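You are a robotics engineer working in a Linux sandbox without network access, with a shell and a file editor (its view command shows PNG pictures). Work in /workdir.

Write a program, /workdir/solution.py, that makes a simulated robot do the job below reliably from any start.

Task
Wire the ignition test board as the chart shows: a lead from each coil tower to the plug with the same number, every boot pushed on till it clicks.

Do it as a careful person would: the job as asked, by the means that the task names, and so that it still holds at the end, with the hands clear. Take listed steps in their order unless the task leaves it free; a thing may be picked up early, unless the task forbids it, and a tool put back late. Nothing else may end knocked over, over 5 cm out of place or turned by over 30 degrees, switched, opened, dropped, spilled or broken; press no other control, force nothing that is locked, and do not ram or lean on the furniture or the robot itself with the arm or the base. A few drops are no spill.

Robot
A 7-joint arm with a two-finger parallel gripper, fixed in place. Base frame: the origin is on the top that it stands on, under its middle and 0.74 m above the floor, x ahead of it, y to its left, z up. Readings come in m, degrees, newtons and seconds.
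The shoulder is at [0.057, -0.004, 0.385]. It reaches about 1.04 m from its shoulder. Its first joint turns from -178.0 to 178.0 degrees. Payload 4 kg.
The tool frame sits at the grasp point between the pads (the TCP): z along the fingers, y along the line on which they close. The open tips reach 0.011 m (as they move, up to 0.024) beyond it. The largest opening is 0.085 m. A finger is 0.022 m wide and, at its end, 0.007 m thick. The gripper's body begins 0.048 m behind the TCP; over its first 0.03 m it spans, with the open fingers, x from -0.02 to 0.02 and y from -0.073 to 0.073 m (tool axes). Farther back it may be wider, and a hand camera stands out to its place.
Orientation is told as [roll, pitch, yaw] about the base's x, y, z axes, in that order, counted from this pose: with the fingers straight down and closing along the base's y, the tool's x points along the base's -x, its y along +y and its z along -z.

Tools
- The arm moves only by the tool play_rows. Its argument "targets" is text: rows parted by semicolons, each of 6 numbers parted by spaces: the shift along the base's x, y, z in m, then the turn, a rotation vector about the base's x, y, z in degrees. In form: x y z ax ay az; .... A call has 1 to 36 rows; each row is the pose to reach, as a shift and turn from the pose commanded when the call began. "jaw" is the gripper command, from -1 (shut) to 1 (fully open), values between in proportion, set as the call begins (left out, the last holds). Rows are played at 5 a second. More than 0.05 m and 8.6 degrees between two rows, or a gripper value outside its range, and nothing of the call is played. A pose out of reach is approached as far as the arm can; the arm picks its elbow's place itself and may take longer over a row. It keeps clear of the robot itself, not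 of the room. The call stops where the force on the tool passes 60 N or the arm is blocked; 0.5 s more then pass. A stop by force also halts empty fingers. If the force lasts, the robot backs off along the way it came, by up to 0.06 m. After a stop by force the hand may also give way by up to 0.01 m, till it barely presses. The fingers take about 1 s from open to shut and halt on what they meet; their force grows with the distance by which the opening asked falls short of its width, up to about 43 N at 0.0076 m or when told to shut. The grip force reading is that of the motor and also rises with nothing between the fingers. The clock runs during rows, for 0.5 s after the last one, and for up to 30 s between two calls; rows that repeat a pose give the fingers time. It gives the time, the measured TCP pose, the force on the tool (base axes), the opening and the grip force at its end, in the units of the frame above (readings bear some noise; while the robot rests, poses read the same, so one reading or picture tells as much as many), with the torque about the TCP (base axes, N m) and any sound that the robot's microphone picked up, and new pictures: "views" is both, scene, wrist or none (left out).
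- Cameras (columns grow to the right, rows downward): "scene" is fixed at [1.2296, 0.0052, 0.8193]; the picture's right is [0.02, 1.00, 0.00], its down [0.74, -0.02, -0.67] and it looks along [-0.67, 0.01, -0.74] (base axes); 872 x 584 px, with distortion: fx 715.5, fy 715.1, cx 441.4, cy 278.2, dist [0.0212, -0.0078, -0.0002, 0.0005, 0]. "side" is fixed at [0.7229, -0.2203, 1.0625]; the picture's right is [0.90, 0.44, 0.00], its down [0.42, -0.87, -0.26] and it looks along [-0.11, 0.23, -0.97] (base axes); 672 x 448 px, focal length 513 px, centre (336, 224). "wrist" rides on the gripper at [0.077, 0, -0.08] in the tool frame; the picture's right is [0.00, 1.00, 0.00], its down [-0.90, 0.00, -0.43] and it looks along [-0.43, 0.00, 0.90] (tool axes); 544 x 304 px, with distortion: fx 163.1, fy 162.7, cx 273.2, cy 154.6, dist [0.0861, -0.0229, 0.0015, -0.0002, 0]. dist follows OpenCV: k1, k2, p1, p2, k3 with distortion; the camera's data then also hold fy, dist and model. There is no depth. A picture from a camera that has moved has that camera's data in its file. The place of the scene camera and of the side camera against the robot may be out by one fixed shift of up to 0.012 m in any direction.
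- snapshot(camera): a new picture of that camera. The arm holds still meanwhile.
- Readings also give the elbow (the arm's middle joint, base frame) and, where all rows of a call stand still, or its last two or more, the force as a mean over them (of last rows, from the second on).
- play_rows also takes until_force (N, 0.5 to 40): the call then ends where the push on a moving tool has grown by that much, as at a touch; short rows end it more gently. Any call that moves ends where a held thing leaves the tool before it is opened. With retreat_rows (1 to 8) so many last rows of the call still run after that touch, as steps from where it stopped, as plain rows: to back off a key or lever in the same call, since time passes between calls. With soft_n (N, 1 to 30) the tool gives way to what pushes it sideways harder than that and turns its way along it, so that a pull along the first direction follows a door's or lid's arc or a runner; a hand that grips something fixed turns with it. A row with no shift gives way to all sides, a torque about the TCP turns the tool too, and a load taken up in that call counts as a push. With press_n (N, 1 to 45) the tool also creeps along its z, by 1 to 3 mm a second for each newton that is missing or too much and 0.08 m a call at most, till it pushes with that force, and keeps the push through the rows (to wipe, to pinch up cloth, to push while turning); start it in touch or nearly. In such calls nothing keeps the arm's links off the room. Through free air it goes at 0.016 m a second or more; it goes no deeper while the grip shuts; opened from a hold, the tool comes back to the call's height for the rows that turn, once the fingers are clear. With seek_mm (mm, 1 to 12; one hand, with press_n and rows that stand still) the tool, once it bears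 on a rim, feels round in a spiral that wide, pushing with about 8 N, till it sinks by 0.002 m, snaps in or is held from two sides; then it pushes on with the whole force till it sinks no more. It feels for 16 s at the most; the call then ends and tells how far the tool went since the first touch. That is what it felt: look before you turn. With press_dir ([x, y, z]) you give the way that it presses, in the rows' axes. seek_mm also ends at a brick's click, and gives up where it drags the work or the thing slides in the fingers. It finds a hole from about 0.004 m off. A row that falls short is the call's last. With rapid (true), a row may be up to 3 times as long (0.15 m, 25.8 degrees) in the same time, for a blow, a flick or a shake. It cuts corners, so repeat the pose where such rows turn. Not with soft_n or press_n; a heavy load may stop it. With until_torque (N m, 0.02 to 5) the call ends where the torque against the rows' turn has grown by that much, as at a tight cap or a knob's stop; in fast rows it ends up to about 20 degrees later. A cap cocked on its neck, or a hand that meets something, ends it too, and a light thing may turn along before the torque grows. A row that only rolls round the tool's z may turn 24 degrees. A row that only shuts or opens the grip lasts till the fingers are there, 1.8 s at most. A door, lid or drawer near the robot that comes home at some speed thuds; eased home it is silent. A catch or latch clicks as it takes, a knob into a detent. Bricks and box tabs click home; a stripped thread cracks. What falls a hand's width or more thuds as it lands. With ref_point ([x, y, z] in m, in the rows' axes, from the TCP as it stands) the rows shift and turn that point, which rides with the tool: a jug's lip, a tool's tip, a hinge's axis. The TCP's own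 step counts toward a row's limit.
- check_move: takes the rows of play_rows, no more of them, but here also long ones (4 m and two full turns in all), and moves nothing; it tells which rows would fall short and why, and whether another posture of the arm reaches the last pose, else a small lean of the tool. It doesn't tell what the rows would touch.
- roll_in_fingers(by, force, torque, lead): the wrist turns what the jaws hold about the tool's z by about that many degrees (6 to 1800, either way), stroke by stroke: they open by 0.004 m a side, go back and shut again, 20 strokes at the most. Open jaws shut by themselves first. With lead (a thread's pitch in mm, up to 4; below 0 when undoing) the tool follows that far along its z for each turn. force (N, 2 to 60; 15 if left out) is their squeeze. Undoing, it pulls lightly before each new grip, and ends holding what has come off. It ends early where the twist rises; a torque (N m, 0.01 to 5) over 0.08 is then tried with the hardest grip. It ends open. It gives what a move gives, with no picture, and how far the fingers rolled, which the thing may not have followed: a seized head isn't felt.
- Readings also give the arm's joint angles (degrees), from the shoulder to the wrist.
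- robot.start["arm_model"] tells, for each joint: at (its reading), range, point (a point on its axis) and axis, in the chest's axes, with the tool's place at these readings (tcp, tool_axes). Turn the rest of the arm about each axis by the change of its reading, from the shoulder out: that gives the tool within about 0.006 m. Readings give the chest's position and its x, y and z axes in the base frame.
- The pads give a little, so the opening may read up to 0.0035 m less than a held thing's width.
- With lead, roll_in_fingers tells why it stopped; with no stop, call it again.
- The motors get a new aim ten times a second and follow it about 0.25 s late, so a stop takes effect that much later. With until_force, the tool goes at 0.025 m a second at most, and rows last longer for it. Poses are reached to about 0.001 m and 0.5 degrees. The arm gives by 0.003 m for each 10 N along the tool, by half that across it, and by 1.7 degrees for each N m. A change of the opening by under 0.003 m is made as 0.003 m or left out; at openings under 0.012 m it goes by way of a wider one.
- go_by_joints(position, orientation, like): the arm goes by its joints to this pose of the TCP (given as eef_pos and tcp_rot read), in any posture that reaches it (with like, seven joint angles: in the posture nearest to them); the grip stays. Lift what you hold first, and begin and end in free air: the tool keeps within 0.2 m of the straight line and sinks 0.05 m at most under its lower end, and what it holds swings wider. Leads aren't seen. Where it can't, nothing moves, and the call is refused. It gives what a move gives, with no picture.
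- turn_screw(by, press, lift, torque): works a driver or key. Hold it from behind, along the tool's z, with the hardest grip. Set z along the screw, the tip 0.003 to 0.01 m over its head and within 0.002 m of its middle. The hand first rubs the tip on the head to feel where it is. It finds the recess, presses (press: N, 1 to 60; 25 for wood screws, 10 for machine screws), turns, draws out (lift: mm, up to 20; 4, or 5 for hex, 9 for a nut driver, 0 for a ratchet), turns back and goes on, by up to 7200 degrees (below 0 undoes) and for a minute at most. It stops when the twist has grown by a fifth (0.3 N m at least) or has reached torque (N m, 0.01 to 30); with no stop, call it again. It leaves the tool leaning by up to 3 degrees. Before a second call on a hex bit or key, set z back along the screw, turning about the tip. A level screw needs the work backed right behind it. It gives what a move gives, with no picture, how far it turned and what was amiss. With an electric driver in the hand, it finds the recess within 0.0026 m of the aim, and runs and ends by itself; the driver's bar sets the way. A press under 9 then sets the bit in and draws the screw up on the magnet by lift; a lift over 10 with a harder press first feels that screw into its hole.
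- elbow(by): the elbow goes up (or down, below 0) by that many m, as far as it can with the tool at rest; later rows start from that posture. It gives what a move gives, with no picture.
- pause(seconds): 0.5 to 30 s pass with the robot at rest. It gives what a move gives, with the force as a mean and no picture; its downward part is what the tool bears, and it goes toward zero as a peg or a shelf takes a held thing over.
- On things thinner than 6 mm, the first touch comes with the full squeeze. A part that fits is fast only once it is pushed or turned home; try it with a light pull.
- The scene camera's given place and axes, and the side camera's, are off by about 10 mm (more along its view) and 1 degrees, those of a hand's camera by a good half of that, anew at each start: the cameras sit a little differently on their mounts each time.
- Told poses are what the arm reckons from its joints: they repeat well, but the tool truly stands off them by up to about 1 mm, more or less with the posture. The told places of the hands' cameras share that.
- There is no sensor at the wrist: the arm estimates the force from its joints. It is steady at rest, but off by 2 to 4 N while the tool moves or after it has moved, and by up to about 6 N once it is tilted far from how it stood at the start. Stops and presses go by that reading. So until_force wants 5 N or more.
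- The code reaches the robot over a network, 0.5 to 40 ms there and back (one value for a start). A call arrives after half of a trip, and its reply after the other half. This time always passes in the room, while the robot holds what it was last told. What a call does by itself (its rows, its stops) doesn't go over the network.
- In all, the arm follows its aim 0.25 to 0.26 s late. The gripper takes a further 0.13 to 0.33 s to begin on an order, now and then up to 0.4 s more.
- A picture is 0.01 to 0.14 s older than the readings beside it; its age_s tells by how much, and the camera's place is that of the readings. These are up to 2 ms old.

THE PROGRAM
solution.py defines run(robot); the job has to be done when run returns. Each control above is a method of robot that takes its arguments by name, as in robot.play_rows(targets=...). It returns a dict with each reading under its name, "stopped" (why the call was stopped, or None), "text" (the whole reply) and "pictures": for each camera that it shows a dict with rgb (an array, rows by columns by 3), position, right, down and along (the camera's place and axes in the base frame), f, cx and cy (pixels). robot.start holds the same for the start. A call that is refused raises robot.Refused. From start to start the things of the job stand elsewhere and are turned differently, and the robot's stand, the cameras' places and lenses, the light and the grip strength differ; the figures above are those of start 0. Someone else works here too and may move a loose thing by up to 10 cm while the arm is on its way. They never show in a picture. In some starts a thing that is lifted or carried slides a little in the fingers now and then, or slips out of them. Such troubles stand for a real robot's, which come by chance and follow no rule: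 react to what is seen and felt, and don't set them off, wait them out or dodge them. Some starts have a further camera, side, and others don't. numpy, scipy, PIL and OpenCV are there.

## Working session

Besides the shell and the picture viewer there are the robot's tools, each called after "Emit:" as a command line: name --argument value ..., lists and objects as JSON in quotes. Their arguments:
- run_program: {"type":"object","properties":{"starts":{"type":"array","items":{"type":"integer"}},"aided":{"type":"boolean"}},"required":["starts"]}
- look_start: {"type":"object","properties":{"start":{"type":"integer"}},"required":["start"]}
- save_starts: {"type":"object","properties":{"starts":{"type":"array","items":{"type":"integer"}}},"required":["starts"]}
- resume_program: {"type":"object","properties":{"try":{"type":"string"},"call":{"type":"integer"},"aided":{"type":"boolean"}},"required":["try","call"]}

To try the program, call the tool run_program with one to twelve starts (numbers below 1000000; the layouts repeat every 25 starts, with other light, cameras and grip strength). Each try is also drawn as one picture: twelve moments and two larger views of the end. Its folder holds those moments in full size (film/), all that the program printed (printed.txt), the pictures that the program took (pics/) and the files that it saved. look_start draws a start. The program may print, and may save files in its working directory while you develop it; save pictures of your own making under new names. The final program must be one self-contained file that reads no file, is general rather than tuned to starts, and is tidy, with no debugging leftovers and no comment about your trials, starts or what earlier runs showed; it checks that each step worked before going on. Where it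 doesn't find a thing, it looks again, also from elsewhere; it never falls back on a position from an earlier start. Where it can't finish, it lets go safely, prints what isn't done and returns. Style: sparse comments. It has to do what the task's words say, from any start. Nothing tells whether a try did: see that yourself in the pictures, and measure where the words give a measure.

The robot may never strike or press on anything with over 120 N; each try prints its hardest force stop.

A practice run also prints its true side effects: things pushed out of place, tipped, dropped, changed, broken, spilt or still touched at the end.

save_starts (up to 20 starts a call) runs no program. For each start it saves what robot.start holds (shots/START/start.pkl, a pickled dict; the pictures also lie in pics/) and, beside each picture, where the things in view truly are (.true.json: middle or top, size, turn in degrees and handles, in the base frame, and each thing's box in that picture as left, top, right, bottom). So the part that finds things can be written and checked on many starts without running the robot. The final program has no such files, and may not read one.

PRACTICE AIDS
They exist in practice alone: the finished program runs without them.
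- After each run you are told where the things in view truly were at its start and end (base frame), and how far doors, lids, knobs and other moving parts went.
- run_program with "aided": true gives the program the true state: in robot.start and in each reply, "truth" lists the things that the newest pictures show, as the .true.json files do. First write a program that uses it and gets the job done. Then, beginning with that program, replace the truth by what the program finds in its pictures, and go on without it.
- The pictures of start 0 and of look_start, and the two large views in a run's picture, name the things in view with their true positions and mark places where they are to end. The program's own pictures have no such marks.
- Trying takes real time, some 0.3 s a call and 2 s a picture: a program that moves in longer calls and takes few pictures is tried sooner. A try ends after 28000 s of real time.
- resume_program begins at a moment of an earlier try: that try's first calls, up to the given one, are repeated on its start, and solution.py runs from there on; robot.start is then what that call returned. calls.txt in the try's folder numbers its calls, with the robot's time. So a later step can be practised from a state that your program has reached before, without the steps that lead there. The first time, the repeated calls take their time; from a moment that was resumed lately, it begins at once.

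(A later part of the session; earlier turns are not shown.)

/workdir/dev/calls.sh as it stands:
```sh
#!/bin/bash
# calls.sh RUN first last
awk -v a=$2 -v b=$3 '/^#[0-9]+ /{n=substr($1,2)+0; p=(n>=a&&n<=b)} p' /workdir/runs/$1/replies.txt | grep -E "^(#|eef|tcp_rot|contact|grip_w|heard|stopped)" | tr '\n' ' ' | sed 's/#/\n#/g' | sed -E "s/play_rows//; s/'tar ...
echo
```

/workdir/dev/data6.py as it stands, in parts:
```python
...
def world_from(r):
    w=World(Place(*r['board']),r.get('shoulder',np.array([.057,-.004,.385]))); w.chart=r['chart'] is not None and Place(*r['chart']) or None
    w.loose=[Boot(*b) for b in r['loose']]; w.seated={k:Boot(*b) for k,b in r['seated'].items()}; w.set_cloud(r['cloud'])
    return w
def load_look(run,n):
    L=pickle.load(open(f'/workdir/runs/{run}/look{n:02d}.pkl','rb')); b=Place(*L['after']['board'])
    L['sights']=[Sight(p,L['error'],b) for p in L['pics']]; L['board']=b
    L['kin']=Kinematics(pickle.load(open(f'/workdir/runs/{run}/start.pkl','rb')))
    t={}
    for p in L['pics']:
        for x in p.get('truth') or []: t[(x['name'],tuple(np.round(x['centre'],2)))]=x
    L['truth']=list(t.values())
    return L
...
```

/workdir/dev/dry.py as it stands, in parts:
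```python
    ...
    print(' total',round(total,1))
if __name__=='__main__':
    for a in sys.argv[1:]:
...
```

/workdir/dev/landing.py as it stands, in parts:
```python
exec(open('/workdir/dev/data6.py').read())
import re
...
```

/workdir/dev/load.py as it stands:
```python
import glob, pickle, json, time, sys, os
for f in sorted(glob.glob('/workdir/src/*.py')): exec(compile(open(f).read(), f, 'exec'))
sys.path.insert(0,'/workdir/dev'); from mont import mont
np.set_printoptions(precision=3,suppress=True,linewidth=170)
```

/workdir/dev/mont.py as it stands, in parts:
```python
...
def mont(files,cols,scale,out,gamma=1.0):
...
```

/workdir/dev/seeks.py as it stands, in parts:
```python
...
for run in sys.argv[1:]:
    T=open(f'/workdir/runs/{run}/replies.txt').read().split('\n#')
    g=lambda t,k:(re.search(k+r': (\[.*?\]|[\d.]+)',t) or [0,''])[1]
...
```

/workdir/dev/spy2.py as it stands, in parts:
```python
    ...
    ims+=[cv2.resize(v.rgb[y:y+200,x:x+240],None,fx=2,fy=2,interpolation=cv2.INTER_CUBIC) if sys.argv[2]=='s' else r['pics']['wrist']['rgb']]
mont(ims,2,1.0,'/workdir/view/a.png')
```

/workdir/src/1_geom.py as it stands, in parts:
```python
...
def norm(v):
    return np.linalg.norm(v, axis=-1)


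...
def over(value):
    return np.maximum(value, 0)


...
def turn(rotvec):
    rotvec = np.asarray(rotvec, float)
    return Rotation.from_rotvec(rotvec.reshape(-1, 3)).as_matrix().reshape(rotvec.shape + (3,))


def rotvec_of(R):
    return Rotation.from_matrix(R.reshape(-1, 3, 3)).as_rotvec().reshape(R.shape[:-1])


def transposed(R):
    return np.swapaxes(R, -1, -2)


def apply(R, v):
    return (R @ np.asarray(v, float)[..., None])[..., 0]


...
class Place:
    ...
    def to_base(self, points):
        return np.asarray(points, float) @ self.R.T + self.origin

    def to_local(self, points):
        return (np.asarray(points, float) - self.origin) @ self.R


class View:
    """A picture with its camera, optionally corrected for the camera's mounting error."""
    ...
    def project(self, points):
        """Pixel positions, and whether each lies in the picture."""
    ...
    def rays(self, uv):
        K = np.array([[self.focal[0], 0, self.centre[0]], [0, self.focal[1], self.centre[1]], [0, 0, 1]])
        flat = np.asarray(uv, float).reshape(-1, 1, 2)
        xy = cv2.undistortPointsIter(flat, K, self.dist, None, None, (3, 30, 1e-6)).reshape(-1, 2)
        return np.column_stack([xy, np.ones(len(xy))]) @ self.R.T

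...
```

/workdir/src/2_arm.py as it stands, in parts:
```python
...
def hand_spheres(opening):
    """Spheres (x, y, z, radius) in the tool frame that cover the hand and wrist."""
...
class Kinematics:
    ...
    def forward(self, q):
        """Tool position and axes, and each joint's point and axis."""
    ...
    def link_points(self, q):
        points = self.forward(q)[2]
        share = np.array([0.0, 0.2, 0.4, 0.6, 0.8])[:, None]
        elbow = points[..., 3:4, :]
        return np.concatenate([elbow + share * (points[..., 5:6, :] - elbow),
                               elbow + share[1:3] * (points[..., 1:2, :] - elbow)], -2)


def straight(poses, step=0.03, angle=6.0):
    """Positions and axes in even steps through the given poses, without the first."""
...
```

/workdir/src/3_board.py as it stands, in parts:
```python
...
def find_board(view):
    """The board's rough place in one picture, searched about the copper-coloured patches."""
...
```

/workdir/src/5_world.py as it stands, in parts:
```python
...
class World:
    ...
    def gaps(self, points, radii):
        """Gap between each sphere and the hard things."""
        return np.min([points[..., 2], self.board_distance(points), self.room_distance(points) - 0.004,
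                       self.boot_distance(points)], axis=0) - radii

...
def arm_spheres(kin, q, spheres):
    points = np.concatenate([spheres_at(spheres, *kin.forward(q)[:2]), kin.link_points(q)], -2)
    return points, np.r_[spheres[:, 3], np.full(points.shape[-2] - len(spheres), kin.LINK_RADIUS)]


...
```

```bash
cd /workdir && cat > /tmp/a.py <<'E'
exec(open('/workdir/dev/data6.py').read())
import re
L=load_look('017_start13',13); w=world_from(L['before']); kin=L['kin']
t=open('/workdir/runs/017_start13/replies.txt').read()
blk=t[t.find('#259 '):t.find('#260 ')]
print(blk[:900])
q=np.radians(eval(re.search(r'joint angles: (\[.*?\])',blk).group(1)))
P=kin.forward(q)[2]
print('joints',w.board.to_local(P)); print('chart',w.board.to_local(w.chart.origin),np.degrees(w.chart.yaw-w.board.yaw))
pts,rad=arm_spheres(kin,q,hand_spheres(.085)); g=w.gaps(pts,rad); print(g[-12:].round(3)); print(w.board.to_local(pts[-12:]))
print(w.chart.to_local(pts[-12:]))
print([ (x['name'],w.board.to_local(x.get('centre',x.get('top',[0,0,0]))),x.get('size'),x.get('yaw')) for x in L['truth'] if 'boot' not in x['name']])
mont([p['rgb'] for p in L['pics']][:4],2,1.0,'/workdir/view/a.png')
E
python3 /tmp/a.py; ls runs/017_start13 | head -50 | tr '\n' ' '
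```

```text
#259 play_rows {'targets': 6}
clock: 414.3
eef_pos: [0.6498, 0.3884, 0.1136]
tcp_rot: [-2.3, 38.6, 145.3]
contact_force: [-0.6, 0.7, -0.7]
ft_torque: [0.26, -0.11, 0.1]
grip_width: 0.0848
grasp_force: 0.0
joint angles: [62.8, 71.7, 35.2, 58.1, 6.8, 48.9, -90.2]
elbow: [0.2491, 0.3531, 0.5139]
joints allow a turn about the tool's z of: [110.0, -290.0]
the forearm leant on something, up to 45 N
chest position: [-0.0001, -0.0, 0.3847]
chest axes: [[1.0, 0.0, -0.0001], [0.0, 1.0, 0.0002], [0.0001, -0.0002, 1.0]]
stops so far: 1
stopped in row 4: the arm was blocked (forearm on something outside); the commanded pose is now the measured one

joints [[-0.408  0.2    0.256]
 [-0.406  0.195  0.385]
 [-0.214  0.25   0.451]
 [-0.024  0.317  0.513]
 [ 0.149  0.271  0.407]
 [ 0.238  0.245  0.355]
 [ 0.262  0.144  0.224]]
chart [-0.076  0.15   0.   ] 17.743956638170694
[ 0.202  0.134  0.117  0.09   0.063 -0.011  0.004  0.018  0.032  0.047  0.014  0.038]
[[ 0.291  0.112  0.271]
 [ 0.257  0.164  0.25 ]
 [ 0.251  0.191  0.285]
 [ 0.244  0.218  0.32 ]
 [ 0.238  0.245  0.354]
 [-0.024  0.317  0.513]
 [ 0.028  0.302  0.482]
 [ 0.08   0.288  0.45 ]
 [ 0.133  0.274  0.418]
 [ 0.185  0.259  0.387]
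 [-0.101  0.292  0.488]
 [-0.177  0.268  0.462]]
[[ 0.338 -0.148  0.271]
 [ 0.321 -0.088  0.25 ]
 [ 0.323 -0.06   0.285]
 [ 0.325 -0.032  0.32 ]
 [ 0.327 -0.005  0.354]
 [ 0.1    0.143  0.513]
 [ 0.145  0.114  0.482]
 [ 0.191  0.084  0.45 ]
 [ 0.236  0.055  0.418]
 [ 0.282  0.025  0.387]
 [ 0.019  0.143  0.488]
 [-0.061  0.143  0.462]]
[('ignition lead', array([ 0.017, -0.05 ,  0.215]), None, None), ('ignition lead', array([ 0.078, -0.077,  0.218]), None, None), ('ignition lead', array([ 0.298, -0.154,  0.005]), None, None), ('ignition lead', array([ 0.324, -0.038,  0.011]), None, None), ('wiring chart', array([-0.102,  0.231,  0.133]), [0.42, 0.193, 0.265], 63.0)]
calls.txt film film.png log.txt look01.pkl look02.pkl look03.pkl look04.pkl look05.pkl look06.pkl look07.pkl look08.pkl look09.pkl look10.pkl look11.pkl look12.pkl look13.pkl look14.pkl look15.pkl look16.pkl look17.pkl look18.pkl look19.pkl look20.pkl look21.pkl look22.pkl look23.pkl look24.pkl look25.pkl pics printed.txt replies.txt solution.py spy0057.pkl spy0102.pkl spy0148.pkl spy0193.pkl spy0280.pkl spy0322.pkl spy0366.pkl spy0431.pkl spy0475.pkl spy0518.pkl start.pkl 
```

```bash
cd /workdir && cat > /tmp/a.py <<'E'
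exec(open('/workdir/dev/data6.py').read())
import re
L=load_look('017_start13',13); w=world_from(L['before']); kin=L['kin']
st=pickle.load(open('/workdir/runs/017_start13/start.pkl','rb'))
print(st['pictures'].keys())
q=np.radians([62.8, 71.7, 35.2, 58.1, 6.8, 48.9, -90.2]); P=kin.forward(q)[2]
ims=[]
for c in st['pictures']:
    if c=='wrist': continue
    v=View(st['pictures'][c]); im=v.rgb.copy()
    u=np.int32(v.project(P)[0]); cv2.polylines(im,[u],False,(255,0,0),2)
    for y in (.36,.42):
        u=np.int32(v.project(w.board.to_base([[-.5,y,0],[.5,y,0]]))[0]); cv2.polylines(im,[u],False,(0,255,0),1)
    ims.append(im)
cv2.imwrite('/workdir/view/a.png',ims[0][...,::-1])
E
python3 /tmp/a.py; ls runs/017_start13/film
```

```text
dict_keys(['scene', 'wrist', 'side'])
00_0s.png
01_32s.png
02_89s.png
03_122s.png
04_163s.png
05_235s.png
06_358s.png
07_487s.png
08_592s.png
09_678s.png
10_809s.png
11_918s.png
```

View /workdir/view/a.png

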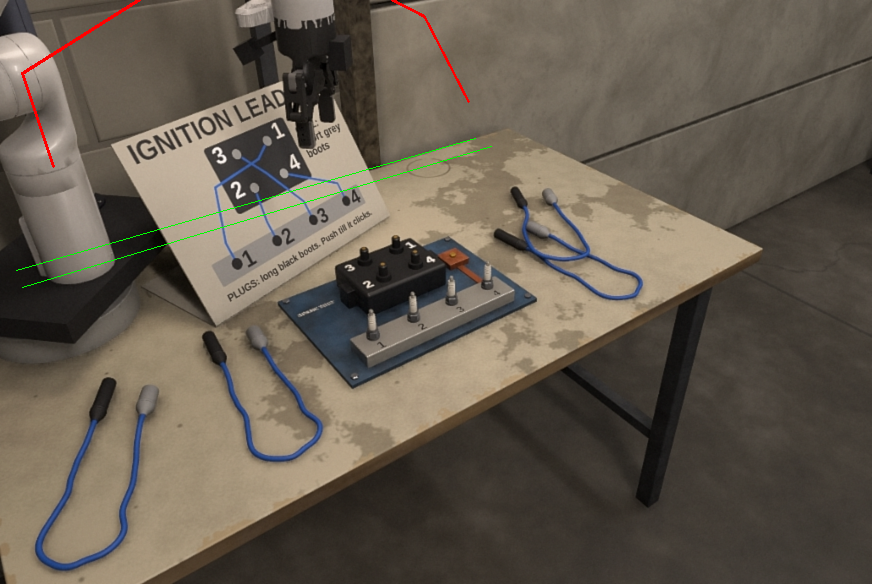

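```bash
cd /workdir && cat > /tmp/a.py <<'E'
exec(open('/workdir/dev/data6.py').read())
ims=[]
L=load_look('017_start13',13); w=world_from(L['before']); kin=L['kin']
q=np.radians([62.8, 71.7, 35.2, 58.1, 6.8, 48.9, -90.2]); P=kin.forward(q)[2]
st=pickle.load(open('/workdir/runs/017_start13/start.pkl','rb'))
c=[]
for n in range(1,26):
    for p in pickle.load(open(f'/workdir/runs/017_start13/look{n:02d}.pkl','rb'))['pics']:
        v=View(p,L['error']); uv,ok=v.project(P[3:5])
        if ok.all(): c.append((n,v))
print(len(c),[(n,w.board.to_local(v.position).round(2)) for n,v in c])
for v in [View(st['pictures']['side'])]+[v for n,v in c[:3]]:
    im=v.rgb.copy(); u=np.int32(v.project(P[2:6])[0]); cv2.polylines(im,[u],False,(255,0,0),1)
    for y in (.36,.42):
        pts=w.board.to_base([[x,y,0] for x in np.linspace(-.5,.5,21)]); u,ok=v.project(pts)
        for a in np.int32(u[ok]): cv2.circle(im,tuple(a),1,(0,255,0),-1)
    ims.append(cv2.resize(im,(544,362 if im.shape[0]>304 else 304)))
ims=[np.pad(i,((0,362-i.shape[0]),(0,0),(0,0))) for i in ims]
mont(ims,2,1.0,'/workdir/view/a.png')
E
python3 /tmp/a.py
```

```text
1 [(16, array([-0.43, -0.06,  0.28]))]
```

View /workdir/view/a.png

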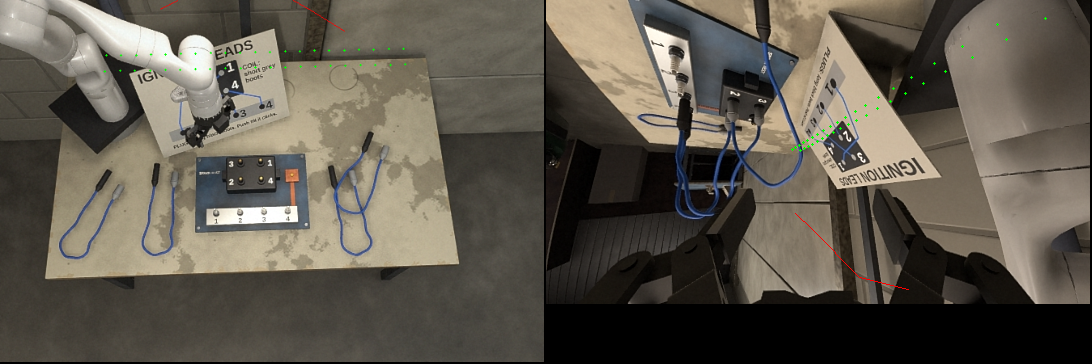

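```bash
cd /workdir && cat > dev/elbows.py <<'E'
exec(open('/workdir/dev/data6.py').read())
import re
def replies(run):
    t=open(f'/workdir/runs/{run}/replies.txt').read()
    for blk in re.split(r'^#(?=\d+ )',t,flags=re.M)[1:]:
        n=int(blk.split()[0]); m=re.search(r'joint angles: (\[.*?\])',blk)
        if m: yield n,blk.split()[1],np.radians(eval(m.group(1))),blk
if __name__=='__main__':
  for run in sys.argv[1:]:
    L=pickle.load(open(f'/workdir/runs/{run}/look01.pkl','rb')); w=world_from(L['after']); kin=Kinematics(pickle.load(open(f'/workdir/runs/{run}/start.pkl','rb')))
    R=list(replies(run)); q=np.array([r[2] for r in R]); P=kin.link_points(q); y=w.board.to_local(P)[...,1].max(1)
    g=w.gaps(P,0.05).min(1)
    big=[(R[i][0],round(y[i],2)) for i in np.argsort(-y)[:5]]
    print(run,'shoulder',w.board.to_local(kin.shoulder)[:2].round(2),'y>.27:',(y>.27).sum(),big,'mingap',[(R[i][0],round(g[i],3)) for i in np.argsort(g)[:2]],[ (r[0],re.search(r'the \w+ leant.*',r[3]).group(0)) for r in R if 'leant' in r[3]])
E
python3 dev/elbows.py $(cd runs; ls -d 015* 017*) | sed 's/np.float64//g'
cat > /tmp/b.py <<'E'
exec(open('/workdir/dev/data6.py').read())
ims=[]
for s in range(20):
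    st=pickle.load(open(f'/workdir/shots/{s}/start.pkl','rb'))
    if 'side' in st['pictures']: 
        im=st['pictures']['side']['rgb'].copy(); cv2.putText(im,str(s),(10,430),0,1.5,(255,255,0),3); ims.append(im)
print(len(ims)); mont(ims,4,0.5,'/workdir/view/a.png')
E
python3 /tmp/b.py
```

```text
015_start0 shoulder [-0.41  0.2 ] y>.27: 0 [(355, (0.26)), (211, (0.25)), (213, (0.25)), (574, (0.25)), (570, (0.25))] mingap [(70, (0.044)), (355, (0.049))] []
015_start1 shoulder [0.36 0.15] y>.27: 1 [(87, (0.32)), (88, (0.25)), (447, (0.24)), (395, (0.24)), (396, (0.24))] mingap [(87, (-0.013)), (343, (0.018))] []
015_start12 shoulder [0.46 0.15] y>.27: 1 [(511, (0.3)), (341, (0.27)), (510, (0.26)), (512, (0.26)), (461, (0.25))] mingap [(511, (0.01)), (341, (0.036))] []
015_start2 shoulder [0.41 0.15] y>.27: 6 [(434, (0.33)), (435, (0.3)), (225, (0.29)), (223, (0.29)), (700, (0.29))] mingap [(434, (-0.023)), (435, (0.011))] []
015_start3 shoulder [-0.36  0.15] y>.27: 1 [(166, (0.28)), (275, (0.24)), (167, (0.23)), (117, (0.23)), (205, (0.23))] mingap [(64, (0.022)), (166, (0.026))] []
015_start5 shoulder [-0.35  0.18] y>.27: 0 [(65, (0.23)), (502, (0.22)), (119, (0.22)), (446, (0.21)), (447, (0.21))] mingap [(460, (0.008)), (502, (0.028))] []
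017_start10 shoulder [0.46 0.15] y>.27: 3 [(537, (0.34)), (384, (0.3)), (538, (0.29)), (224, (0.25)), (228, (0.25))] mingap [(537, (-0.039)), (384, (0.003))] []
017_start11 shoulder [-0.45  0.18] y>.27: 3 [(496, (0.3)), (497, (0.3)), (498, (0.29)), (325, (0.23)), (530, (0.23))] mingap [(496, (0.007)), (497, (0.011))] []
017_start13 shoulder [-0.41  0.2 ] y>.27: 4 [(259, (0.32)), (154, (0.28)), (63, (0.28)), (481, (0.28)), (392, (0.25))] mingap [(259, (-0.011)), (154, (0.026))] [(259, 'the forearm leant on something, up to 45 N'), (260, 'the forearm leant on something, up to 12 N')]
017_start4 shoulder [-0.41  0.2 ] y>.27: 7 [(238, (0.3)), (237, (0.29)), (219, (0.28)), (504, (0.28)), (503, (0.28))] mingap [(238, (0.002)), (504, (0.013))] [(503, 'the wrist leant on something, up to 6 N')]
017_start6 shoulder [0.46 0.15] y>.27: 0 [(226, (0.26)), (524, (0.26)), (77, (0.25)), (308, (0.24)), (668, (0.24))] mingap [(441, (0.039)), (73, (0.047))] []
017_start7 shoulder [0.46 0.15] y>.27: 1 [(291, (0.28)), (293, (0.26)), (172, (0.25)), (514, (0.25)), (212, (0.25))] mingap [(291, (0.028)), (293, (0.048))] []
017_start8 shoulder [0.36 0.15] y>.27: 3 [(360, (0.31)), (421, (0.28)), (241, (0.28)), (361, (0.27)), (365, (0.26))] mingap [(360, (-0.003)), (287, (0.014))] []
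017_start9 shoulder [-0.41  0.1 ] y>.27: 0 [(475, (0.25)), (620, (0.24)), (764, (0.24)), (79, (0.24)), (78, (0.24))] mingap [(480, (0.047)), (475, (0.056))] []
20
```

View /workdir/view/a.png

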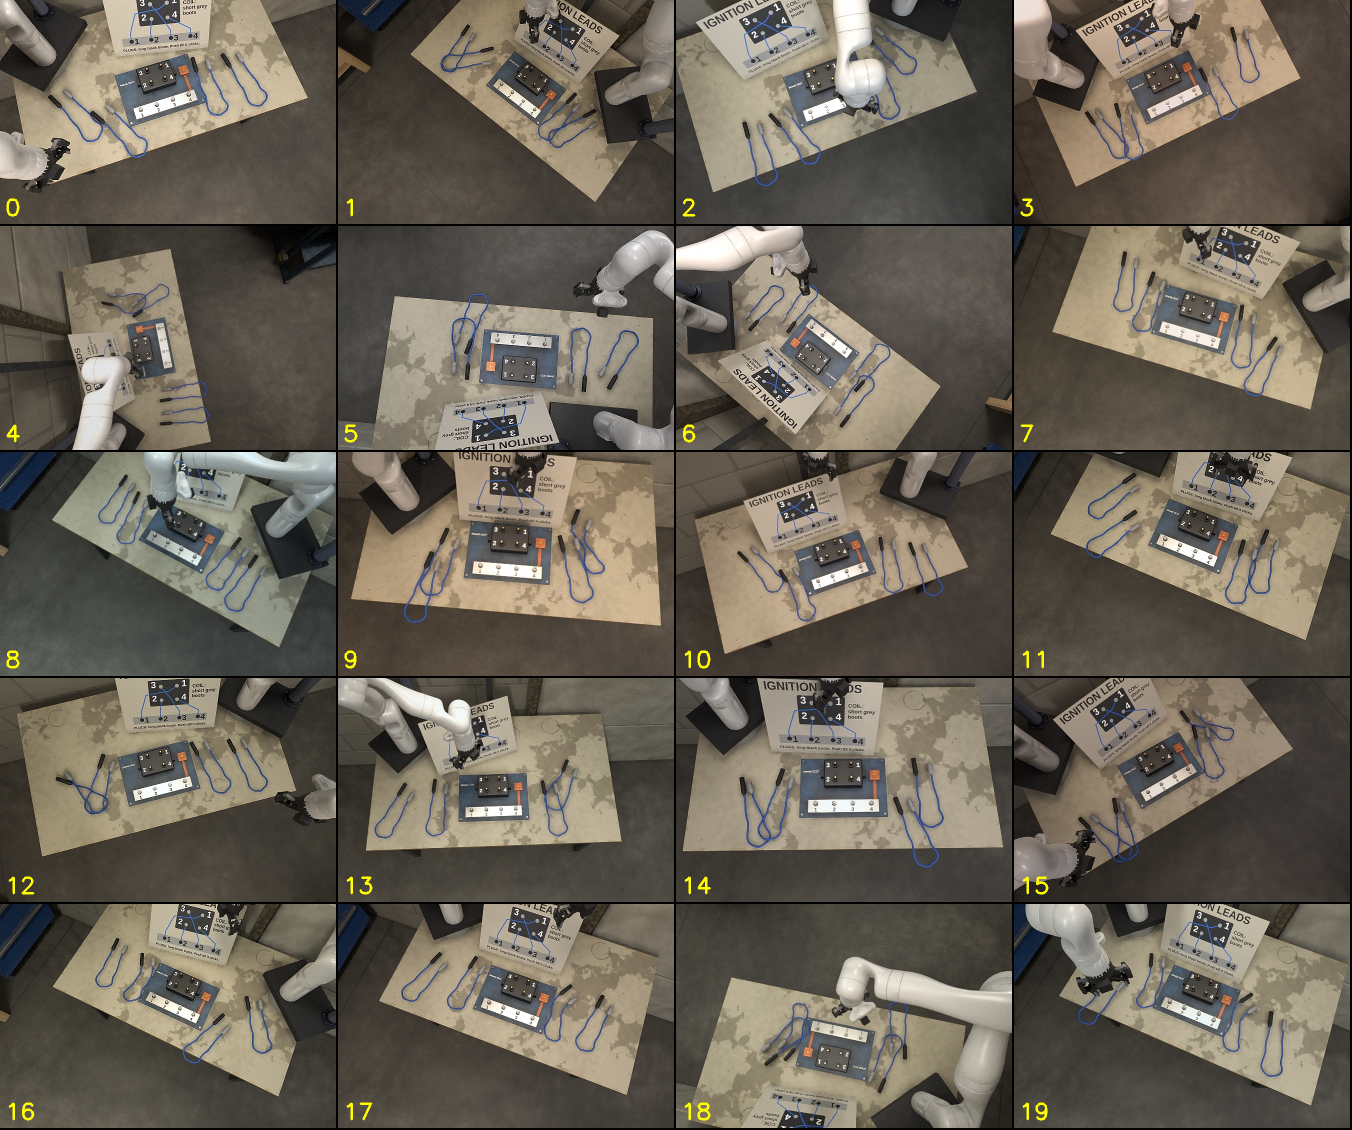

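```bash
cd /workdir && head -c 1500 runs/017_start13/calls.txt; echo; sed -n 255,262p runs/017_start13/calls.txt | cut -c1-600; dev/calls.sh 017_start4 501 505 | cut -c1-200; grep -A14 '^#503 ' runs/017_start4/replies.txt | grep -E 'joint a|elbow|leant'
```

```text
1 1.1 s play_rows
2 1.1 s snapshot
3 3.9 s play_rows
4 3.9 s snapshot
5 7.1 s play_rows
6 7.1 s snapshot
7 9.9 s play_rows
8 9.9 s snapshot
9 12.2 s play_rows
10 14.3 s play_rows
11 14.3 s snapshot
12 16.6 s play_rows
13 18.5 s play_rows
14 18.5 s snapshot
15 22.1 s play_rows
16 25.4 s play_rows
17 25.4 s snapshot
18 27.6 s play_rows
19 27.6 s snapshot
20 30.0 s play_rows
21 31.6 s go_by_joints
22 31.6 s snapshot
23 34.3 s play_rows
24 34.3 s snapshot
25 36.0 s play_rows
26 36.0 s snapshot
27 39.0 s play_rows
28 39.0 s snapshot
29 41.2 s play_rows
30 41.2 s snapshot
31 44.8 s play_rows
32 44.8 s snapshot
33 47.2 s play_rows
34 49.6 s play_rows
35 49.6 s snapshot
36 54.6 s play_rows
37 54.6 s snapshot
38 55.9 s play_rows
39 55.9 s snapshot
40 58.3 s play_rows
41 58.3 s snapshot
42 61.6 s play_rows
43 61.6 s snapshot
44 65.8 s play_rows
45 68.0 s play_rows
46 69.9 s play_rows
47 69.9 s snapshot
48 71.1 s play_rows
49 72.4 s play_rows
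50 74.7 s play_rows
51 76.2 s play_rows
52 79.5 s play_rows
53 82.8 s play_rows
54 84.2 s go_by_joints
55 85.4 s go_by_joints
56 88.7 s play_rows
57 89.4 s play_rows
58 90.2 s play_rows
59 91.7 s play_rows
60 96.0 s play_rows
61 96.7 s play_rows
62 98.8 s play_rows
63 101.3 s play_rows
64 103.3 s play_rows
65 104.8 s go_by_joints
66 107.5 s play_rows
67 107.5 s snapshot
68 109.8 s play_rows
69 109.8 s snapshot
70 111.4 s play_rows
71 111.4 s snapshot
72 113.6 s play_rows
73 115.8 s go_by_joints
74 117.1 s go_by_joints
75 117.1 s snapshot
76 119.3 s
255 411.2 s play_rows
256 411.2 s snapshot
257 412.8 s play_rows
258 412.8 s snapshot
259 414.3 s play_rows
260 416.4 s play_rows
261 419.0 s play_rows
262 421.3 s play_rows

#501  {8} [0.4827,0.2258,0.0766] [3.3,-43.1,-67.3] F[4.8,-2.1,5.4] w0.0212 
#502  {10,uf32} [0.4821,0.2268,0.0764] [3.5,-43.1,-67.8] F[2.1,0.0,4.0] w0.0212 stopped in row 7: the force on the tool changed by
#503  {2} [0.4802,0.2293,0.0755] [4.0,-47.4,-67.7] F[3.1,0.0,2.7] w0.0212 
#504  {10,uf32} [0.478,0.2307,0.0754] [4.1,-47.8,-67.9] F[-0.5,1.6,5.6] w0.0212 stopped in row 6: the force on the tool changed by
#505  {14} [0.4791,0.2289,0.1421] [4.1,-47.2,-67.9] F[0.4,-0.2,0.2] w0.0212 

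joint angles: [53.0, 65.4, -1.3, 85.8, 48.4, 64.9, 24.4]
elbow: [0.2939, 0.3018, 0.5601]
the wrist leant on something, up to 6 N
```

```bash
cd /workdir && cat > /tmp/a.py <<'E'
exec(open('/workdir/dev/elbows.py').read().split("if __name__")[0])
rows=[]
for run in ['017_start13','017_start10','015_start2','017_start8','015_start1','017_start11']:
    kin=Kinematics(pickle.load(open(f'/workdir/runs/{run}/start.pkl','rb')))
    R=list(replies(run))
    for a,b in zip(R,R[1:]):
        m=re.search(r"'targets': (\d+)",b[3])
        if b[1]!='play_rows' or not m or 'seek' in b[3].split('\n')[0]: continue
        n=int(m.group(1))
        A,B=kin.forward(a[2])[:2],kin.forward(b[2])[:2]
        if n>8 or (norm(A[0]-B[0])<.02 and norm(rotvec_of(A[1]@B[1].T))<.1): continue
        q=a[2].copy()
        for p,Rr in zip(*straight([A,B],.01,2)):
            for _ in range(2):
                tcp,tool,pts,ax=kin.forward(q); e=np.r_[p-tcp,rotvec_of(Rr@tool.T)]
                J=np.concatenate([np.cross(ax,tcp-pts),ax],-1).T
                q=q+np.linalg.pinv(J)@e
        tcp,tool,pts,ax=kin.forward(b[2]); J=np.concatenate([np.cross(ax,tcp-pts),ax],-1).T; nv=np.linalg.svd(J)[2][-1]
        d=norm(kin.forward(q)[2][3]-pts[3])
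        rows.append((d,run,b[0],n,np.degrees(a[2]),np.degrees(b[2]),np.degrees(q),norm(kin.forward(a[2])[2][3]-pts[3])))
D=np.array([r[0] for r in rows]); print(len(D),np.percentile(D,[50,75,90,97,100]))
for r in sorted(rows,key=lambda r:-r[0])[:14]+[r for r in rows if r[1]=='017_start13' and r[2]==259]: print(f'{r[0]:.3f}',r[1:4],r[4].round().astype(int),r[5].round().astype(int),r[6].round().astype(int),round(r[7],3))
print(np.degrees(kin.low),np.degrees(kin.high))
E
python3 /tmp/a.py
```

```text
983 [0.001 0.003 0.005 0.016 0.096]
0.096 ('015_start1', 349, 8) [  24   34   23  114  -18   61 -146] [  60   63   49   88  -38   84 -170] [  48   56   24   88  -22   75 -185] 0.286
0.083 ('015_start1', 160, 8) [-15  30  -3 122 -10  54 -15] [ 76  28  35 123  -6  58 -93] [  51   25    2  122    7   58 -111] 0.291
0.073 ('017_start8', 123, 7) [  16   23   26   91  -12   72 -152] [  70   48   45  103   -5   58 -170] [  58   42   25  102   11   59 -186] 0.276
0.062 ('017_start8', 125, 5) [  70   48   45  103   -5   58 -170] [  84   57   47  122  -31   42 -158] [  76   52   34  122  -16   38 -174] 0.11
0.057 ('017_start10', 537, 7) [  62  -12   38  133   31   72 -111] [ 67 -31  84 120  31  52 -61] [ 70 -39  78 119  40  58 -72] 0.135
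0.055 ('017_start11', 151, 7) [  4  65  -5  71   6  87 155] [-36  73 -25  82   1  75 163] [-29  70 -12  83 -10  76 173] 0.278
0.053 ('017_start13', 158, 5) [ 44  18 -14 116  21  71  22] [ -7  22 -37  96  17  76  79] [ 12  18 -10  96   8  74  89] 0.125
0.051 ('017_start13', 501, 4) [-40  52 -38 119  34  32 170] [-43  46 -57 133  44  36 156] [-37  40 -47 133  32  31 169] 0.044
0.048 ('015_start2', 485, 7) [-27  42  15  67 -40  62  49] [-66  52 -31 100 -43  11 109] [-59  49 -19 100 -68  18 129] 0.215
0.046 ('017_start13', 223, 5) [ -34   40   18  114    5   35 -148] [   4   57   31  106   -7   45 -157] [  -3   55   20  106    6   45 -169] 0.239
0.043 ('015_start1', 278, 5) [  38   65    5   80    5   80 -152] [  69   74   18   69   -5   91 -164] [  63   73    5   69    4   91 -171] 0.22
0.042 ('017_start8', 120, 5) [ -41   -2   -3  122  -24   58 -100] [   4   22    8   90   -4   72 -158] [ -11   23  -14   90    4   72 -166] 0.177
0.041 ('017_start10', 384, 8) [  36   26   43  117   -2   60 -139] [  12  -25   46  130   17   52 -158] [  21  -29   49  130   24   54 -167] 0.357
0.041 ('017_start10', 381, 6) [  53   58   31   98   31   61 -148] [  68   65   33  121   14   50 -156] [  63   63   26  121   22   53 -165] 0.113
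0.001 ('017_start13', 259, 6) [ 50  74  23  39   2  56 -69] [ 63  72  35  58   7  49 -90] [ 63  72  36  58   6  49 -90] 0.09
[-175. -126. -175.    2. -175. -117. -175.] [175. 126. 175. 145. 175. 117. 175.]
```

```bash
cd /workdir && cat > /tmp/a.py <<'E'
exec(open('/workdir/dev/data6.py').read())
L=load_look('017_start13',16); w=world_from(L['before'])
st=pickle.load(open('/workdir/runs/017_start13/start.pkl','rb'))
side=View(st['pictures']['side']); sc=View(st['pictures']['scene'])
print('cams',w.board.to_local(side.position),w.board.to_local(sc.position))
def az(v,uv):
    r=v.rays(np.array([uv],float))[0]; return w.board.to_local(v.position)[:2],(r@w.board.R)[:2]
def meet(a,b):
    t=np.linalg.solve(np.column_stack([a[1],-b[1]]),b[0]-a[0]); return a[0]+t[0]*a[1]
print('post',meet(az(side,(316*672/544,30*672/544)),az(sc,(357,60))))
print('pole',meet(az(side,(245*672/544,20*672/544)),az(sc,(265,60))))
a=cv2.resize(side.rgb[:120,200:460],None,fx=3,fy=3,interpolation=cv2.INTER_CUBIC); b=cv2.resize(sc.rgb[:120,170:430],None,fx=3,fy=3,interpolation=cv2.INTER_CUBIC)
mont([a,b],1,1.0,'/workdir/view/a.png')
for s in range(20):
    st=pickle.load(open(f'/workdir/shots/{s}/start.pkl','rb')); b=find_board(View(st['pictures']['scene']))
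    print(s,b.to_local(st['pictures']['side']['position']).round(2),b.to_local(st['pictures']['scene']['position']).round(2),end=' | ')
E
python3 /tmp/a.py; grep -h REFUSED runs/017*/log.txt runs/015*/log.txt | cut -c1-200
```

```text
cams [ 0.031 -0.527  1.45 ] [-0.478 -0.818  0.668]
post [0.197 0.432]
pole [-0.022  0.365]
0 [-0.1  -0.42  1.06] [ 0.41 -0.62  0.82] | 1 [ 0.12 -0.37  1.08] [-0.76 -0.37  0.69] | 2 [-0.05 -0.33  1.08] [-0.58 -0.76  1.13] | 3 [-0.   -0.28  1.1 ] [ 0.79 -0.48  0.65] | 4 [-0.06 -0.14  1.14] [ 1.01 -0.44  0.93] | 5 [0.05 0.01 1.13] [ 0.76 -0.58  1.13] | 6 [-0.15 -0.06  1.11] [ 0.63 -0.57  0.68] | 7 [ 0.   -0.27  1.12] [-0.75 -0.45  0.65] | 8 [ 0.19 -0.48  1.05] [-0.75 -0.78  0.99] | 9 [ 0.01 -0.37  1.05] [ 1.   -0.54  0.8 ] | 10 [-0.06 -0.54  1.42] [ 0.74 -0.49  1.24] | 11 [ 0.11 -0.4   1.08] [ 0.78 -0.46  1.17] | 12 [ 0.   -0.25  1.11] [-0.97 -0.35  0.98] | 13 [ 0.03 -0.53  1.45] [-0.49 -0.81  0.67] | 14 [-0.01 -0.37  1.06] [ 0.56 -0.53  0.76] | 15 [-0.08 -0.4   1.08] [ 0.74 -0.61  1.13] | 16 [ 0.11 -0.45  1.07] [ 0.7  -0.17  0.8 ] | 17 [ 0.07 -0.4   1.07] [-0.78 -0.36  0.64] | 18 [-0.05 -0.01  1.1 ] [ 0.68 -0.43  0.7 ] | 19 [ 0.11 -0.47  1.02] [ 0.65 -0.55  0.69] | REFUSED 386 go_by_joints it found no way there; nothing moved
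REFUSED 487 go_by_joints it found no way there; nothing moved
REFUSED 74 go_by_joints it found no way there; nothing moved
REFUSED 356 go_by_joints it found no way there; nothing moved
REFUSED 355 go_by_joints it found no way there; nothing moved
```

View /workdir/view/a.png

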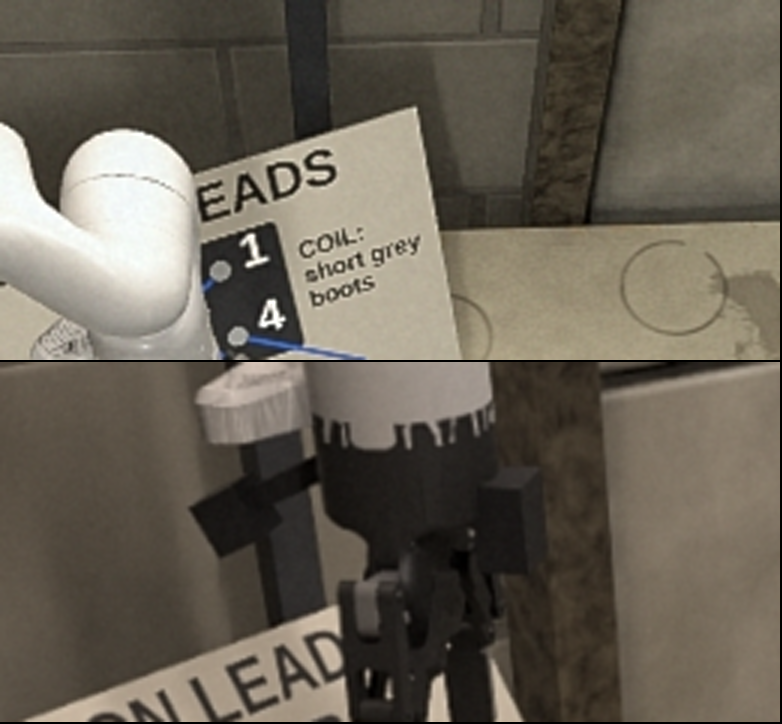

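```bash
cd /workdir && cat > /tmp/a.py <<'E'
exec(open('/workdir/dev/elbows.py').read().split("if __name__")[0])
cases=[]
for run in ['017_start13','017_start10','015_start2','017_start8','015_start1','017_start11']:
    kin=Kinematics(pickle.load(open(f'/workdir/runs/{run}/start.pkl','rb')))
    R=list(replies(run)); C=[]
    for a,b in zip(R,R[1:]):
        m=re.search(r"'targets': (\d+)",b[3])
        if b[1]!='play_rows' or not m or 'seek' in b[3].split('\n')[0] or 'stopped in' in b[3]: continue
        n=int(m.group(1))
        A,B=kin.forward(a[2])[:2],kin.forward(b[2])[:2]
        if n>8 or (norm(A[0]-B[0])<.02 and norm(rotvec_of(A[1]@B[1].T))<.1): continue
        C.append((n,a[2],b[2]))
    cases.append((kin,C))
def sim(zone,gain,rounds):
    out=[]
    for kin,C in cases:
        for n in range(1,9):
            c=[x for x in C if x[0]==n]
            if not c: continue
            q=np.array([x[1] for x in c]); e=np.array([x[2] for x in c]); A=kin.forward(q); B=kin.forward(e); rv=rotvec_of(B[1]@transposed(A[1]))
            for s in np.arange(1,n+1)/n:
                p=A[0]+s*(B[0]-A[0]); R=turn(s*rv)@A[1]
                for _ in range(rounds):
                    tcp,tool,points,axes=kin.forward(q)
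                    error=np.concatenate([p-tcp,.3*rotvec_of(R@transposed(tool))],-1)
                    J=np.concatenate([np.cross(axes,tcp[...,None,:]-points),.3*axes],-1)
                    Ji=J@np.linalg.inv(transposed(J)@J+1e-4*np.eye(6))
                    inward=gain*(over(kin.low+zone-q)-over(q-kin.high+zone))
                    ch=inward+apply(Ji,error-apply(transposed(J),inward)); q=np.clip(q+ch,kin.low+.02,kin.high-.02)
            out+=list(norm(kin.forward(q)[2][:,3]-B[2][:,3]))
    return np.array(out)
for zone in (.2,.35,.45,.55,.7):
    for gain in (0.05,.15,.4,1.):
        D=sim(zone,gain,3); print(zone,gain,(np.percentile(D,[75,90,97,99,100])*1e3).round().astype(int),end=' | ')
    print()
E
python3 /tmp/a.py
```

```text
0.2 0.05 [ 3  5 16 46 82] | 0.2 0.15 [ 3  5 16 42 82] | 0.2 0.4 [ 3  5 16 34 82] | 0.2 1.0 [ 3  6 15 30 82] | 
0.35 0.05 [ 3  6 16 42 83] | 0.35 0.15 [ 3  6 15 31 83] | 0.35 0.4 [ 3  6 15 31 83] | 0.35 1.0 [ 3  8 26 43 85] | 
0.45 0.05 [ 3  6 15 38 83] | 0.45 0.15 [ 3  7 17 28 83] | 0.45 0.4 [ 4 10 27 39 85] | 0.45 1.0 [  5  17  44  64 103] | 
0.55 0.05 [ 3  6 15 33 83] | 0.55 0.15 [ 4 11 23 34 84] | 0.55 0.4 [ 6 22 43 56 87] | 0.55 1.0 [ 10  33  70  92 134] | 
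0.7 0.05 [ 4  9 19 31 83] | 0.7 0.15 [ 8 22 37 50 85] | 0.7 0.4 [ 15  43  72  93 119] | 0.7 1.0 [ 26  63 104 132 192] | 
```

```bash
cd /workdir && cat dev/seeks.py; python3 dev/seeks.py $(cd runs; ls -d 017*) | cut -c1-170 | tail -90
```

```text
import re,sys,glob
for run in sys.argv[1:]:
    T=open(f'/workdir/runs/{run}/replies.txt').read().split('\n#')
    g=lambda t,k:(re.search(k+r': (\[.*?\]|[\d.]+)',t) or [0,''])[1]
    for i,t in enumerate(T):
        if 'seek_mm' in t.split('\n')[0]:
            a=T[i-1]; import numpy as np
            p0,p1=np.array(eval(g(a,'eef_pos'))),np.array(eval(g(t,'eef_pos')))
            r0,r1=np.array(eval(g(a,'tcp_rot'))),np.array(eval(g(t,'tcp_rot')))
            print(run[-2:],t.split()[0],'w',g(a,'grip_width'),g(t,'grip_width'),'d',np.round((p1-p0)*1e3,1),'rot',r0[:2],np.round((r1-r0+180)%360-180,1),'dt',round(float(g(t,'clock'))-float(g(a,'clock'))),'SNAP' if 'snap' in t else '----',g(t,'grasp_force'))
10 67 w 0.022 0.0224 d [  0.6   0.6 -22.6] rot [  0.2 -42.3] [-1.1 -2.7  0.1] dt 3 SNAP 36.8
10 113 w 0.0189 0.0189 d [  0.    2.8 -38.1] rot [  0.  -35.6] [-0.3 -2.2 -0.5] dt 5 SNAP 36.7
10 168 w 0.022 0.0224 d [ -1.4  -1.8 -22.7] rot [  0.  -42.5] [ 1.4 -2.1 -0.1] dt 6 SNAP 36.1
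10 213 w 0.0178 0.0178 d [ -1.4   1.7 -38.8] rot [ -0.1 -42.3] [-1.2 -3.7  0.4] dt 5 SNAP 37.2
10 365 w 0.022 0.0224 d [  0.7  -3.  -20.9] rot [  0.4 -42.4] [-0.2 -1.3  0.4] dt 4 SNAP 36.9
10 417 w 0.0189 0.0185 d [ -0.9   3.9 -39.3] rot [ -0.4 -35.3] [-0.7 -6.6 -0.5] dt 6 SNAP 36.3
10 526 w 0.022 0.0224 d [ -1.2   2.5 -21.4] rot [ 0.  72.6] [-0.4  3.  -1.4] dt 4 SNAP 36.4
10 569 w 0.0178 0.0178 d [ -2.    3.  -40.5] rot [ -0.1 -35.4] [ 0.6 -4.4 -1.5] dt 5 SNAP 36.7
11 80 w 0.0221 0.0223 d [ -1.6   2.6 -23. ] rot [  0.  -42.7] [ 0.2 -2.6 -0.5] dt 4 SNAP 34.6
11 123 w 0.018 0.018 d [  4.   -3.  -39.1] rot [ -0.1 -35.7] [ 0.5 -5.8 -0.2] dt 6 SNAP 34.7
11 216 w 0.0211 0.0211 d [  3.5  -0.4 -23.6] rot [ -0.3 -42.2] [ 0.6 -3.1  0.1] dt 4 SNAP 35.0
11 375 w 0.0187 0.0187 d [  4.4  -1.4 -38.5] rot [  0.4 -42.5] [ 0.4 -3.4 -0.1] dt 6 SNAP 34.8
11 565 w 0.0211 0.0211 d [  4.7  -0.7 -25.8] rot [ 0.2 62.5] [-0.2  3.7  0.4] dt 5 SNAP 35.0
11 726 w 0.0187 0.0187 d [  3.3  -1.  -38.6] rot [  0.4 -42.3] [ 0.6 -2.1  0.1] dt 5 SNAP 34.9
11 839 w 0.0221 0.0223 d [ -1.2   2.8 -19.5] rot [ -0.1 -35.3] [-0.2 -9.  -0.2] dt 5 ---- 34.6
11 880 w 0.0187 0.0187 d [  3.   -1.  -38.8] rot [  0.1 -62.9] [ 1.7 -3.  -0.3] dt 5 SNAP 35.0
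13 60 w 0.0221 0.0224 d [ -0.3   2.8 -24.1] rot [ -0.2 -42.3] [-0.1 -4.2 -0.2] dt 4 SNAP 25.8
13 105 w 0.0179 0.0179 d [  1.5  -2.1 -39.4] rot [  0.6 -52.7] [ 0.2 -1.5  0.6] dt 5 SNAP 26.0
13 151 w 0.0224 0.0224 d [  0.6   2.6 -23.8] rot [ -0.3 -42.2] [ 0.4 -4.1  0. ] dt 5 SNAP 25.7
13 196 w 0.0188 0.0188 d [  2.1  -2.1 -39.5] rot [  0.2 -42.7] [ 0.  -2.   0.1] dt 5 SNAP 25.8
13 325 w 0.0221 0.0224 d [  2.1  -2.  -23.6] rot [ -0.4 -42.6] [ 0.5 -1.9  0.2] dt 4 SNAP 25.5
13 369 w 0.0179 0.0179 d [  0.7  -1.7 -39.2] rot [-0.4 62.6] [-0.6  3.6 -0.4] dt 5 SNAP 25.4
13 478 w 0.0221 0.0224 d [ -1.2   4.3 -24.8] rot [  0.2 -35.4] [-0.8 -4.5  0.3] dt 5 SNAP 25.5
13 521 w 0.0185 0.0185 d [  0.7  -1.4 -39.8] rot [  0.3 -62.4] [-0.8 -3.2 -0.1] dt 5 SNAP 26.1
t4 60 w 0.022 0.0223 d [  0.1   3.4 -23.1] rot [ -0.3 -42.7] [ 0.5 -2.1 -0.4] dt 4 SNAP 24.9
t4 103 w 0.018 0.018 d [  0.7  -3.  -39. ] rot [ -0.2 -52.3] [ 1.4 -3.1  0.4] dt 5 SNAP 24.1
t4 146 w 0.022 0.0223 d [  0.2   1.3 -24.5] rot [  0.  -35.4] [-0.2 -3.6  0.3] dt 4 SNAP 24.9
t4 192 w 0.018 0.018 d [  1.   -2.  -38.2] rot [  0.  -42.7] [ 0.8 -1.1 -0.2] dt 5 SNAP 24.9
t4 309 w 0.022 0.0223 d [  2.3  -3.1 -23.3] rot [ -0.2 -35.5] [ 0.2 -2.8  0. ] dt 4 SNAP 24.6
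t4 354 w 0.018 0.018 d [ -0.2  -2.1 -40.9] rot [-0.4 62.3] [-1.1  2.4 -0.6] dt 5 SNAP 24.9
t4 466 w 0.022 0.0223 d [  3.3  -4.7 -14.4] rot [  0.2 -35.5] [-1.1 -1.4  0.3] dt 9 ---- 24.9
t4 480 w 0.0212 0.0212 d [  0.2  -0.3 -35.8] rot [ -0.3 -35.5] [ 0.9  0.6 -0.4] dt 20 ---- 24.7
t4 494 w 0.0212 0.0212 d [ -0.9  10.9 -45.9] rot [  0.4 -35.2] [-0.1 -3.1  0.1] dt 6 ---- 24.5
t4 573 w 0.0209 0.0212 d [  0.2   2.9 -25.2] rot [ -0.1 -35.2] [-0.4 -6.5 -0.2] dt 4 SNAP 24.9
t4 663 w 0.0188 0.0188 d [ -1.   -0.4 -39.3] rot [  0.  -52.5] [ 0.7 -3.3 -0.4] dt 6 SNAP 24.8
t6 61 w 0.0219 0.0224 d [  0.7   1.5 -23. ] rot [ -0.1 -42.4] [-0.6 -4.3 -0.3] dt 4 SNAP 43.9
t6 153 w 0.0181 0.0181 d [ -0.7   3.2 -24.6] rot [  0.1 -35.4] [-0.5 -2.6 -0.3] dt 10 ---- 43.7
t6 167 w 0.0181 0.0181 d [ -4.6  -3.4 -33.9] rot [ -0.1 -35.5] [-1.8 -0.9  0.6] dt 8 ---- 44.4
t6 181 w 0.0181 0.0181 d [  4.4  12.9 -49.7] rot [ -0.1 -35.2] [-1.4 -2.3 -0.7] dt 10 ---- 43.6
t6 256 w 0.0189 0.0189 d [ -0.9   4.2 -40.3] rot [  0.  -35.6] [-0.2 -2.4  0. ] dt 6 SNAP 43.8
t6 299 w 0.0219 0.0224 d [  0.7   2.7 -23.4] rot [ -0.1 -52.4] [-0.2 -2.3 -1.2] dt 4 SNAP 44.4
t6 339 w 0.0181 0.0181 d [  0.8   4.8 -38.5] rot [  0.  -35.8] [-1.3 -5.4  0.2] dt 9 SNAP 43.8
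t6 458 w 0.0213 0.0216 d [  0.3  -2.5 -25.4] rot [  0.1 -35.8] [-0.4 -2.9  0.7] dt 4 SNAP 43.8
t6 498 w 0.0181 0.0181 d [ -0.1   4.6 -39.5] rot [  0.1 -52.6] [-1.9 -4.5  0.7] dt 6 SNAP 43.9
t6 611 w 0.0219 0.0224 d [ -2.9   3.5 -23.1] rot [  0.1 -35.5] [ 5.6 -0.6 -6.6] dt 7 SNAP 43.5
t6 653 w 0.0181 0.0181 d [ -1.8   2.8 -38.8] rot [ 0.5 62.5] [ 0.3  4.2 -1. ] dt 5 SNAP 43.9
t7 59 w 0.0219 0.0225 d [  5.    1.9 -25.6] rot [  0.  -35.6] [-0.7 -8.2 -0.3] dt 6 SNAP 35.8
t7 106 w 0.018 0.018 d [  1.2   1.  -37.8] rot [  0.2 -35.4] [-0.7 -2.7  0.5] dt 5 SNAP 35.7
t7 150 w 0.0219 0.0225 d [  2.4   1.3 -24.1] rot [ -0.3 -52.5] [ 0.4 -4.9 -0.9] dt 4 SNAP 36.0
t7 201 w 0.0189 0.0189 d [  1.2   2.4 -40.6] rot [ -0.3 -42.3] [-0.2 -4.6 -0.1] dt 5 SNAP 35.3
t7 388 w 0.0213 0.0216 d [ -0.6  -1.7 -24.8] rot [  0.1 -42. ] [ 0.3 -1.8  0. ] dt 4 SNAP 35.7
t7 435 w 0.018 0.018 d [  2.    2.2 -40. ] rot [  0.  -52.1] [ 0.1 -4.4 -0.5] dt 6 SNAP 35.9
t7 483 w 0.0213 0.0213 d [ -1.9  -2.3 -20.6] rot [  0.3 -35.8] [-0.7 -0.1  0.6] dt 4 SNAP 36.0
t7 578 w 0.018 0.018 d [  1.7   1.7 -36.6] rot [  0.  -42.5] [ 0.2 -2.6 -0.1] dt 5 SNAP 35.8
t8 59 w 0.0221 0.0224 d [  3.3   0.1 -23.8] rot [ -0.3 -35.1] [-0.7 -5.2 -0.2] dt 5 SNAP 25.0
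t8 107 w 0.0188 0.0188 d [  1.   3. -39.] rot [-0.4 62.5] [ 0.5  2.6 -0.1] dt 5 SNAP 25.1
t8 154 w 0.0207 0.0213 d [  2.5   0.2 -21.5] rot [  0.1 -42.8] [-1.3 -9.2 -2.1] dt 14 ---- 24.7
t8 212 w 0.0179 0.0179 d [  1.7   3.  -38.3] rot [ -0.2 -35.6] [-0.3 -1.9 -0.1] dt 5 SNAP 24.8
t8 337 w 0.0213 0.0213 d [  2.7  -3.4 -23.1] rot [ -0.1 -42.6] [-0.5 -8.9  0.6] dt 4 SNAP 24.7
t8 398 w 0.0179 0.0179 d [  0.3   3.6 -40. ] rot [  0.  -52.8] [-0.5 -5.3  0.4] dt 6 SNAP 24.8
t8 525 w 0.0213 0.0213 d [  0.7   4.  -25.2] rot [  0.  -62.2] [ 0.3 -8.  -0.2] dt 4 SNAP 24.5
t8 573 w 0.0179 0.0179 d [  0.4   1.9 -38.4] rot [ -0.7 -72.5] [ 0.1 -4.1 -0.4] dt 6 SNAP 24.9
t9 63 w 0.0212 0.0212 d [  0.6   2.4 -25. ] rot [  0.1 -42.6] [-0.5 -5.1 -0.4] dt 4 SNAP 28.6
t9 114 w 0.0188 0.0188 d [ -0.1   1.  -39.8] rot [  0.1 -35.6] [-1.4 -2.9  0.7] dt 4 SNAP 28.8
t9 158 w 0.0212 0.0212 d [  1.3   3.6 -25.6] rot [ -0.1 -35.2] [ 0.1 -5.2 -0.2] dt 5 SNAP 27.9
t9 209 w 0.018 0.018 d [  2.   -2.3 -40. ] rot [  0.5 -62.2] [-0.3 -6.2  0.4] dt 7 SNAP 28.6
t9 324 w 0.0212 0.0212 d [  4.7  -7.  -27.9] rot [  0.2 -35.2] [ 0.2 -9.2  0.3] dt 12 SNAP 28.8
t9 449 w 0.0188 0.0188 d [  0.9  -4.6 -46.3] rot [ -0.1 -35.4] [-0.8 -9.3  0.9] dt 7 SNAP 28.3
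t9 582 w 0.0212 0.0212 d [  0.7   2.2 -23.8] rot [ -0.1 -35.4] [-0.5 -4.9 -0.7] dt 4 SNAP 28.6
t9 750 w 0.0188 0.0188 d [  0.4  -4.1 -38.8] rot [-0.3 82.3] [4.3 5.5 3.6] dt 6 SNAP 28.7
```

```bash
cd /workdir && cat > /tmp/b.py <<'E'
exec(open('/workdir/dev/data6.py').read())
ims=[]
for s in (16,6,14,10):
    st=pickle.load(open(f'/workdir/shots/{s}/start.pkl','rb')); P=st['pictures']
    if s==16:
        v=View(P['side']); im=v.rgb.copy(); c=np.array(P['scene']['position'])
        u=np.int32(v.project(np.array([[c[0],c[1],z] for z in (-.74,0,.3)]))[0]); cv2.polylines(im,[u],False,(255,0,0),1); ims.append(im)
    else: ims.append(cv2.resize(P['scene']['rgb'],(672,448)))
mont(ims,2,0.85,'/workdir/view/a.png')
E
python3 /tmp/b.py
```

```text
(no output)
```

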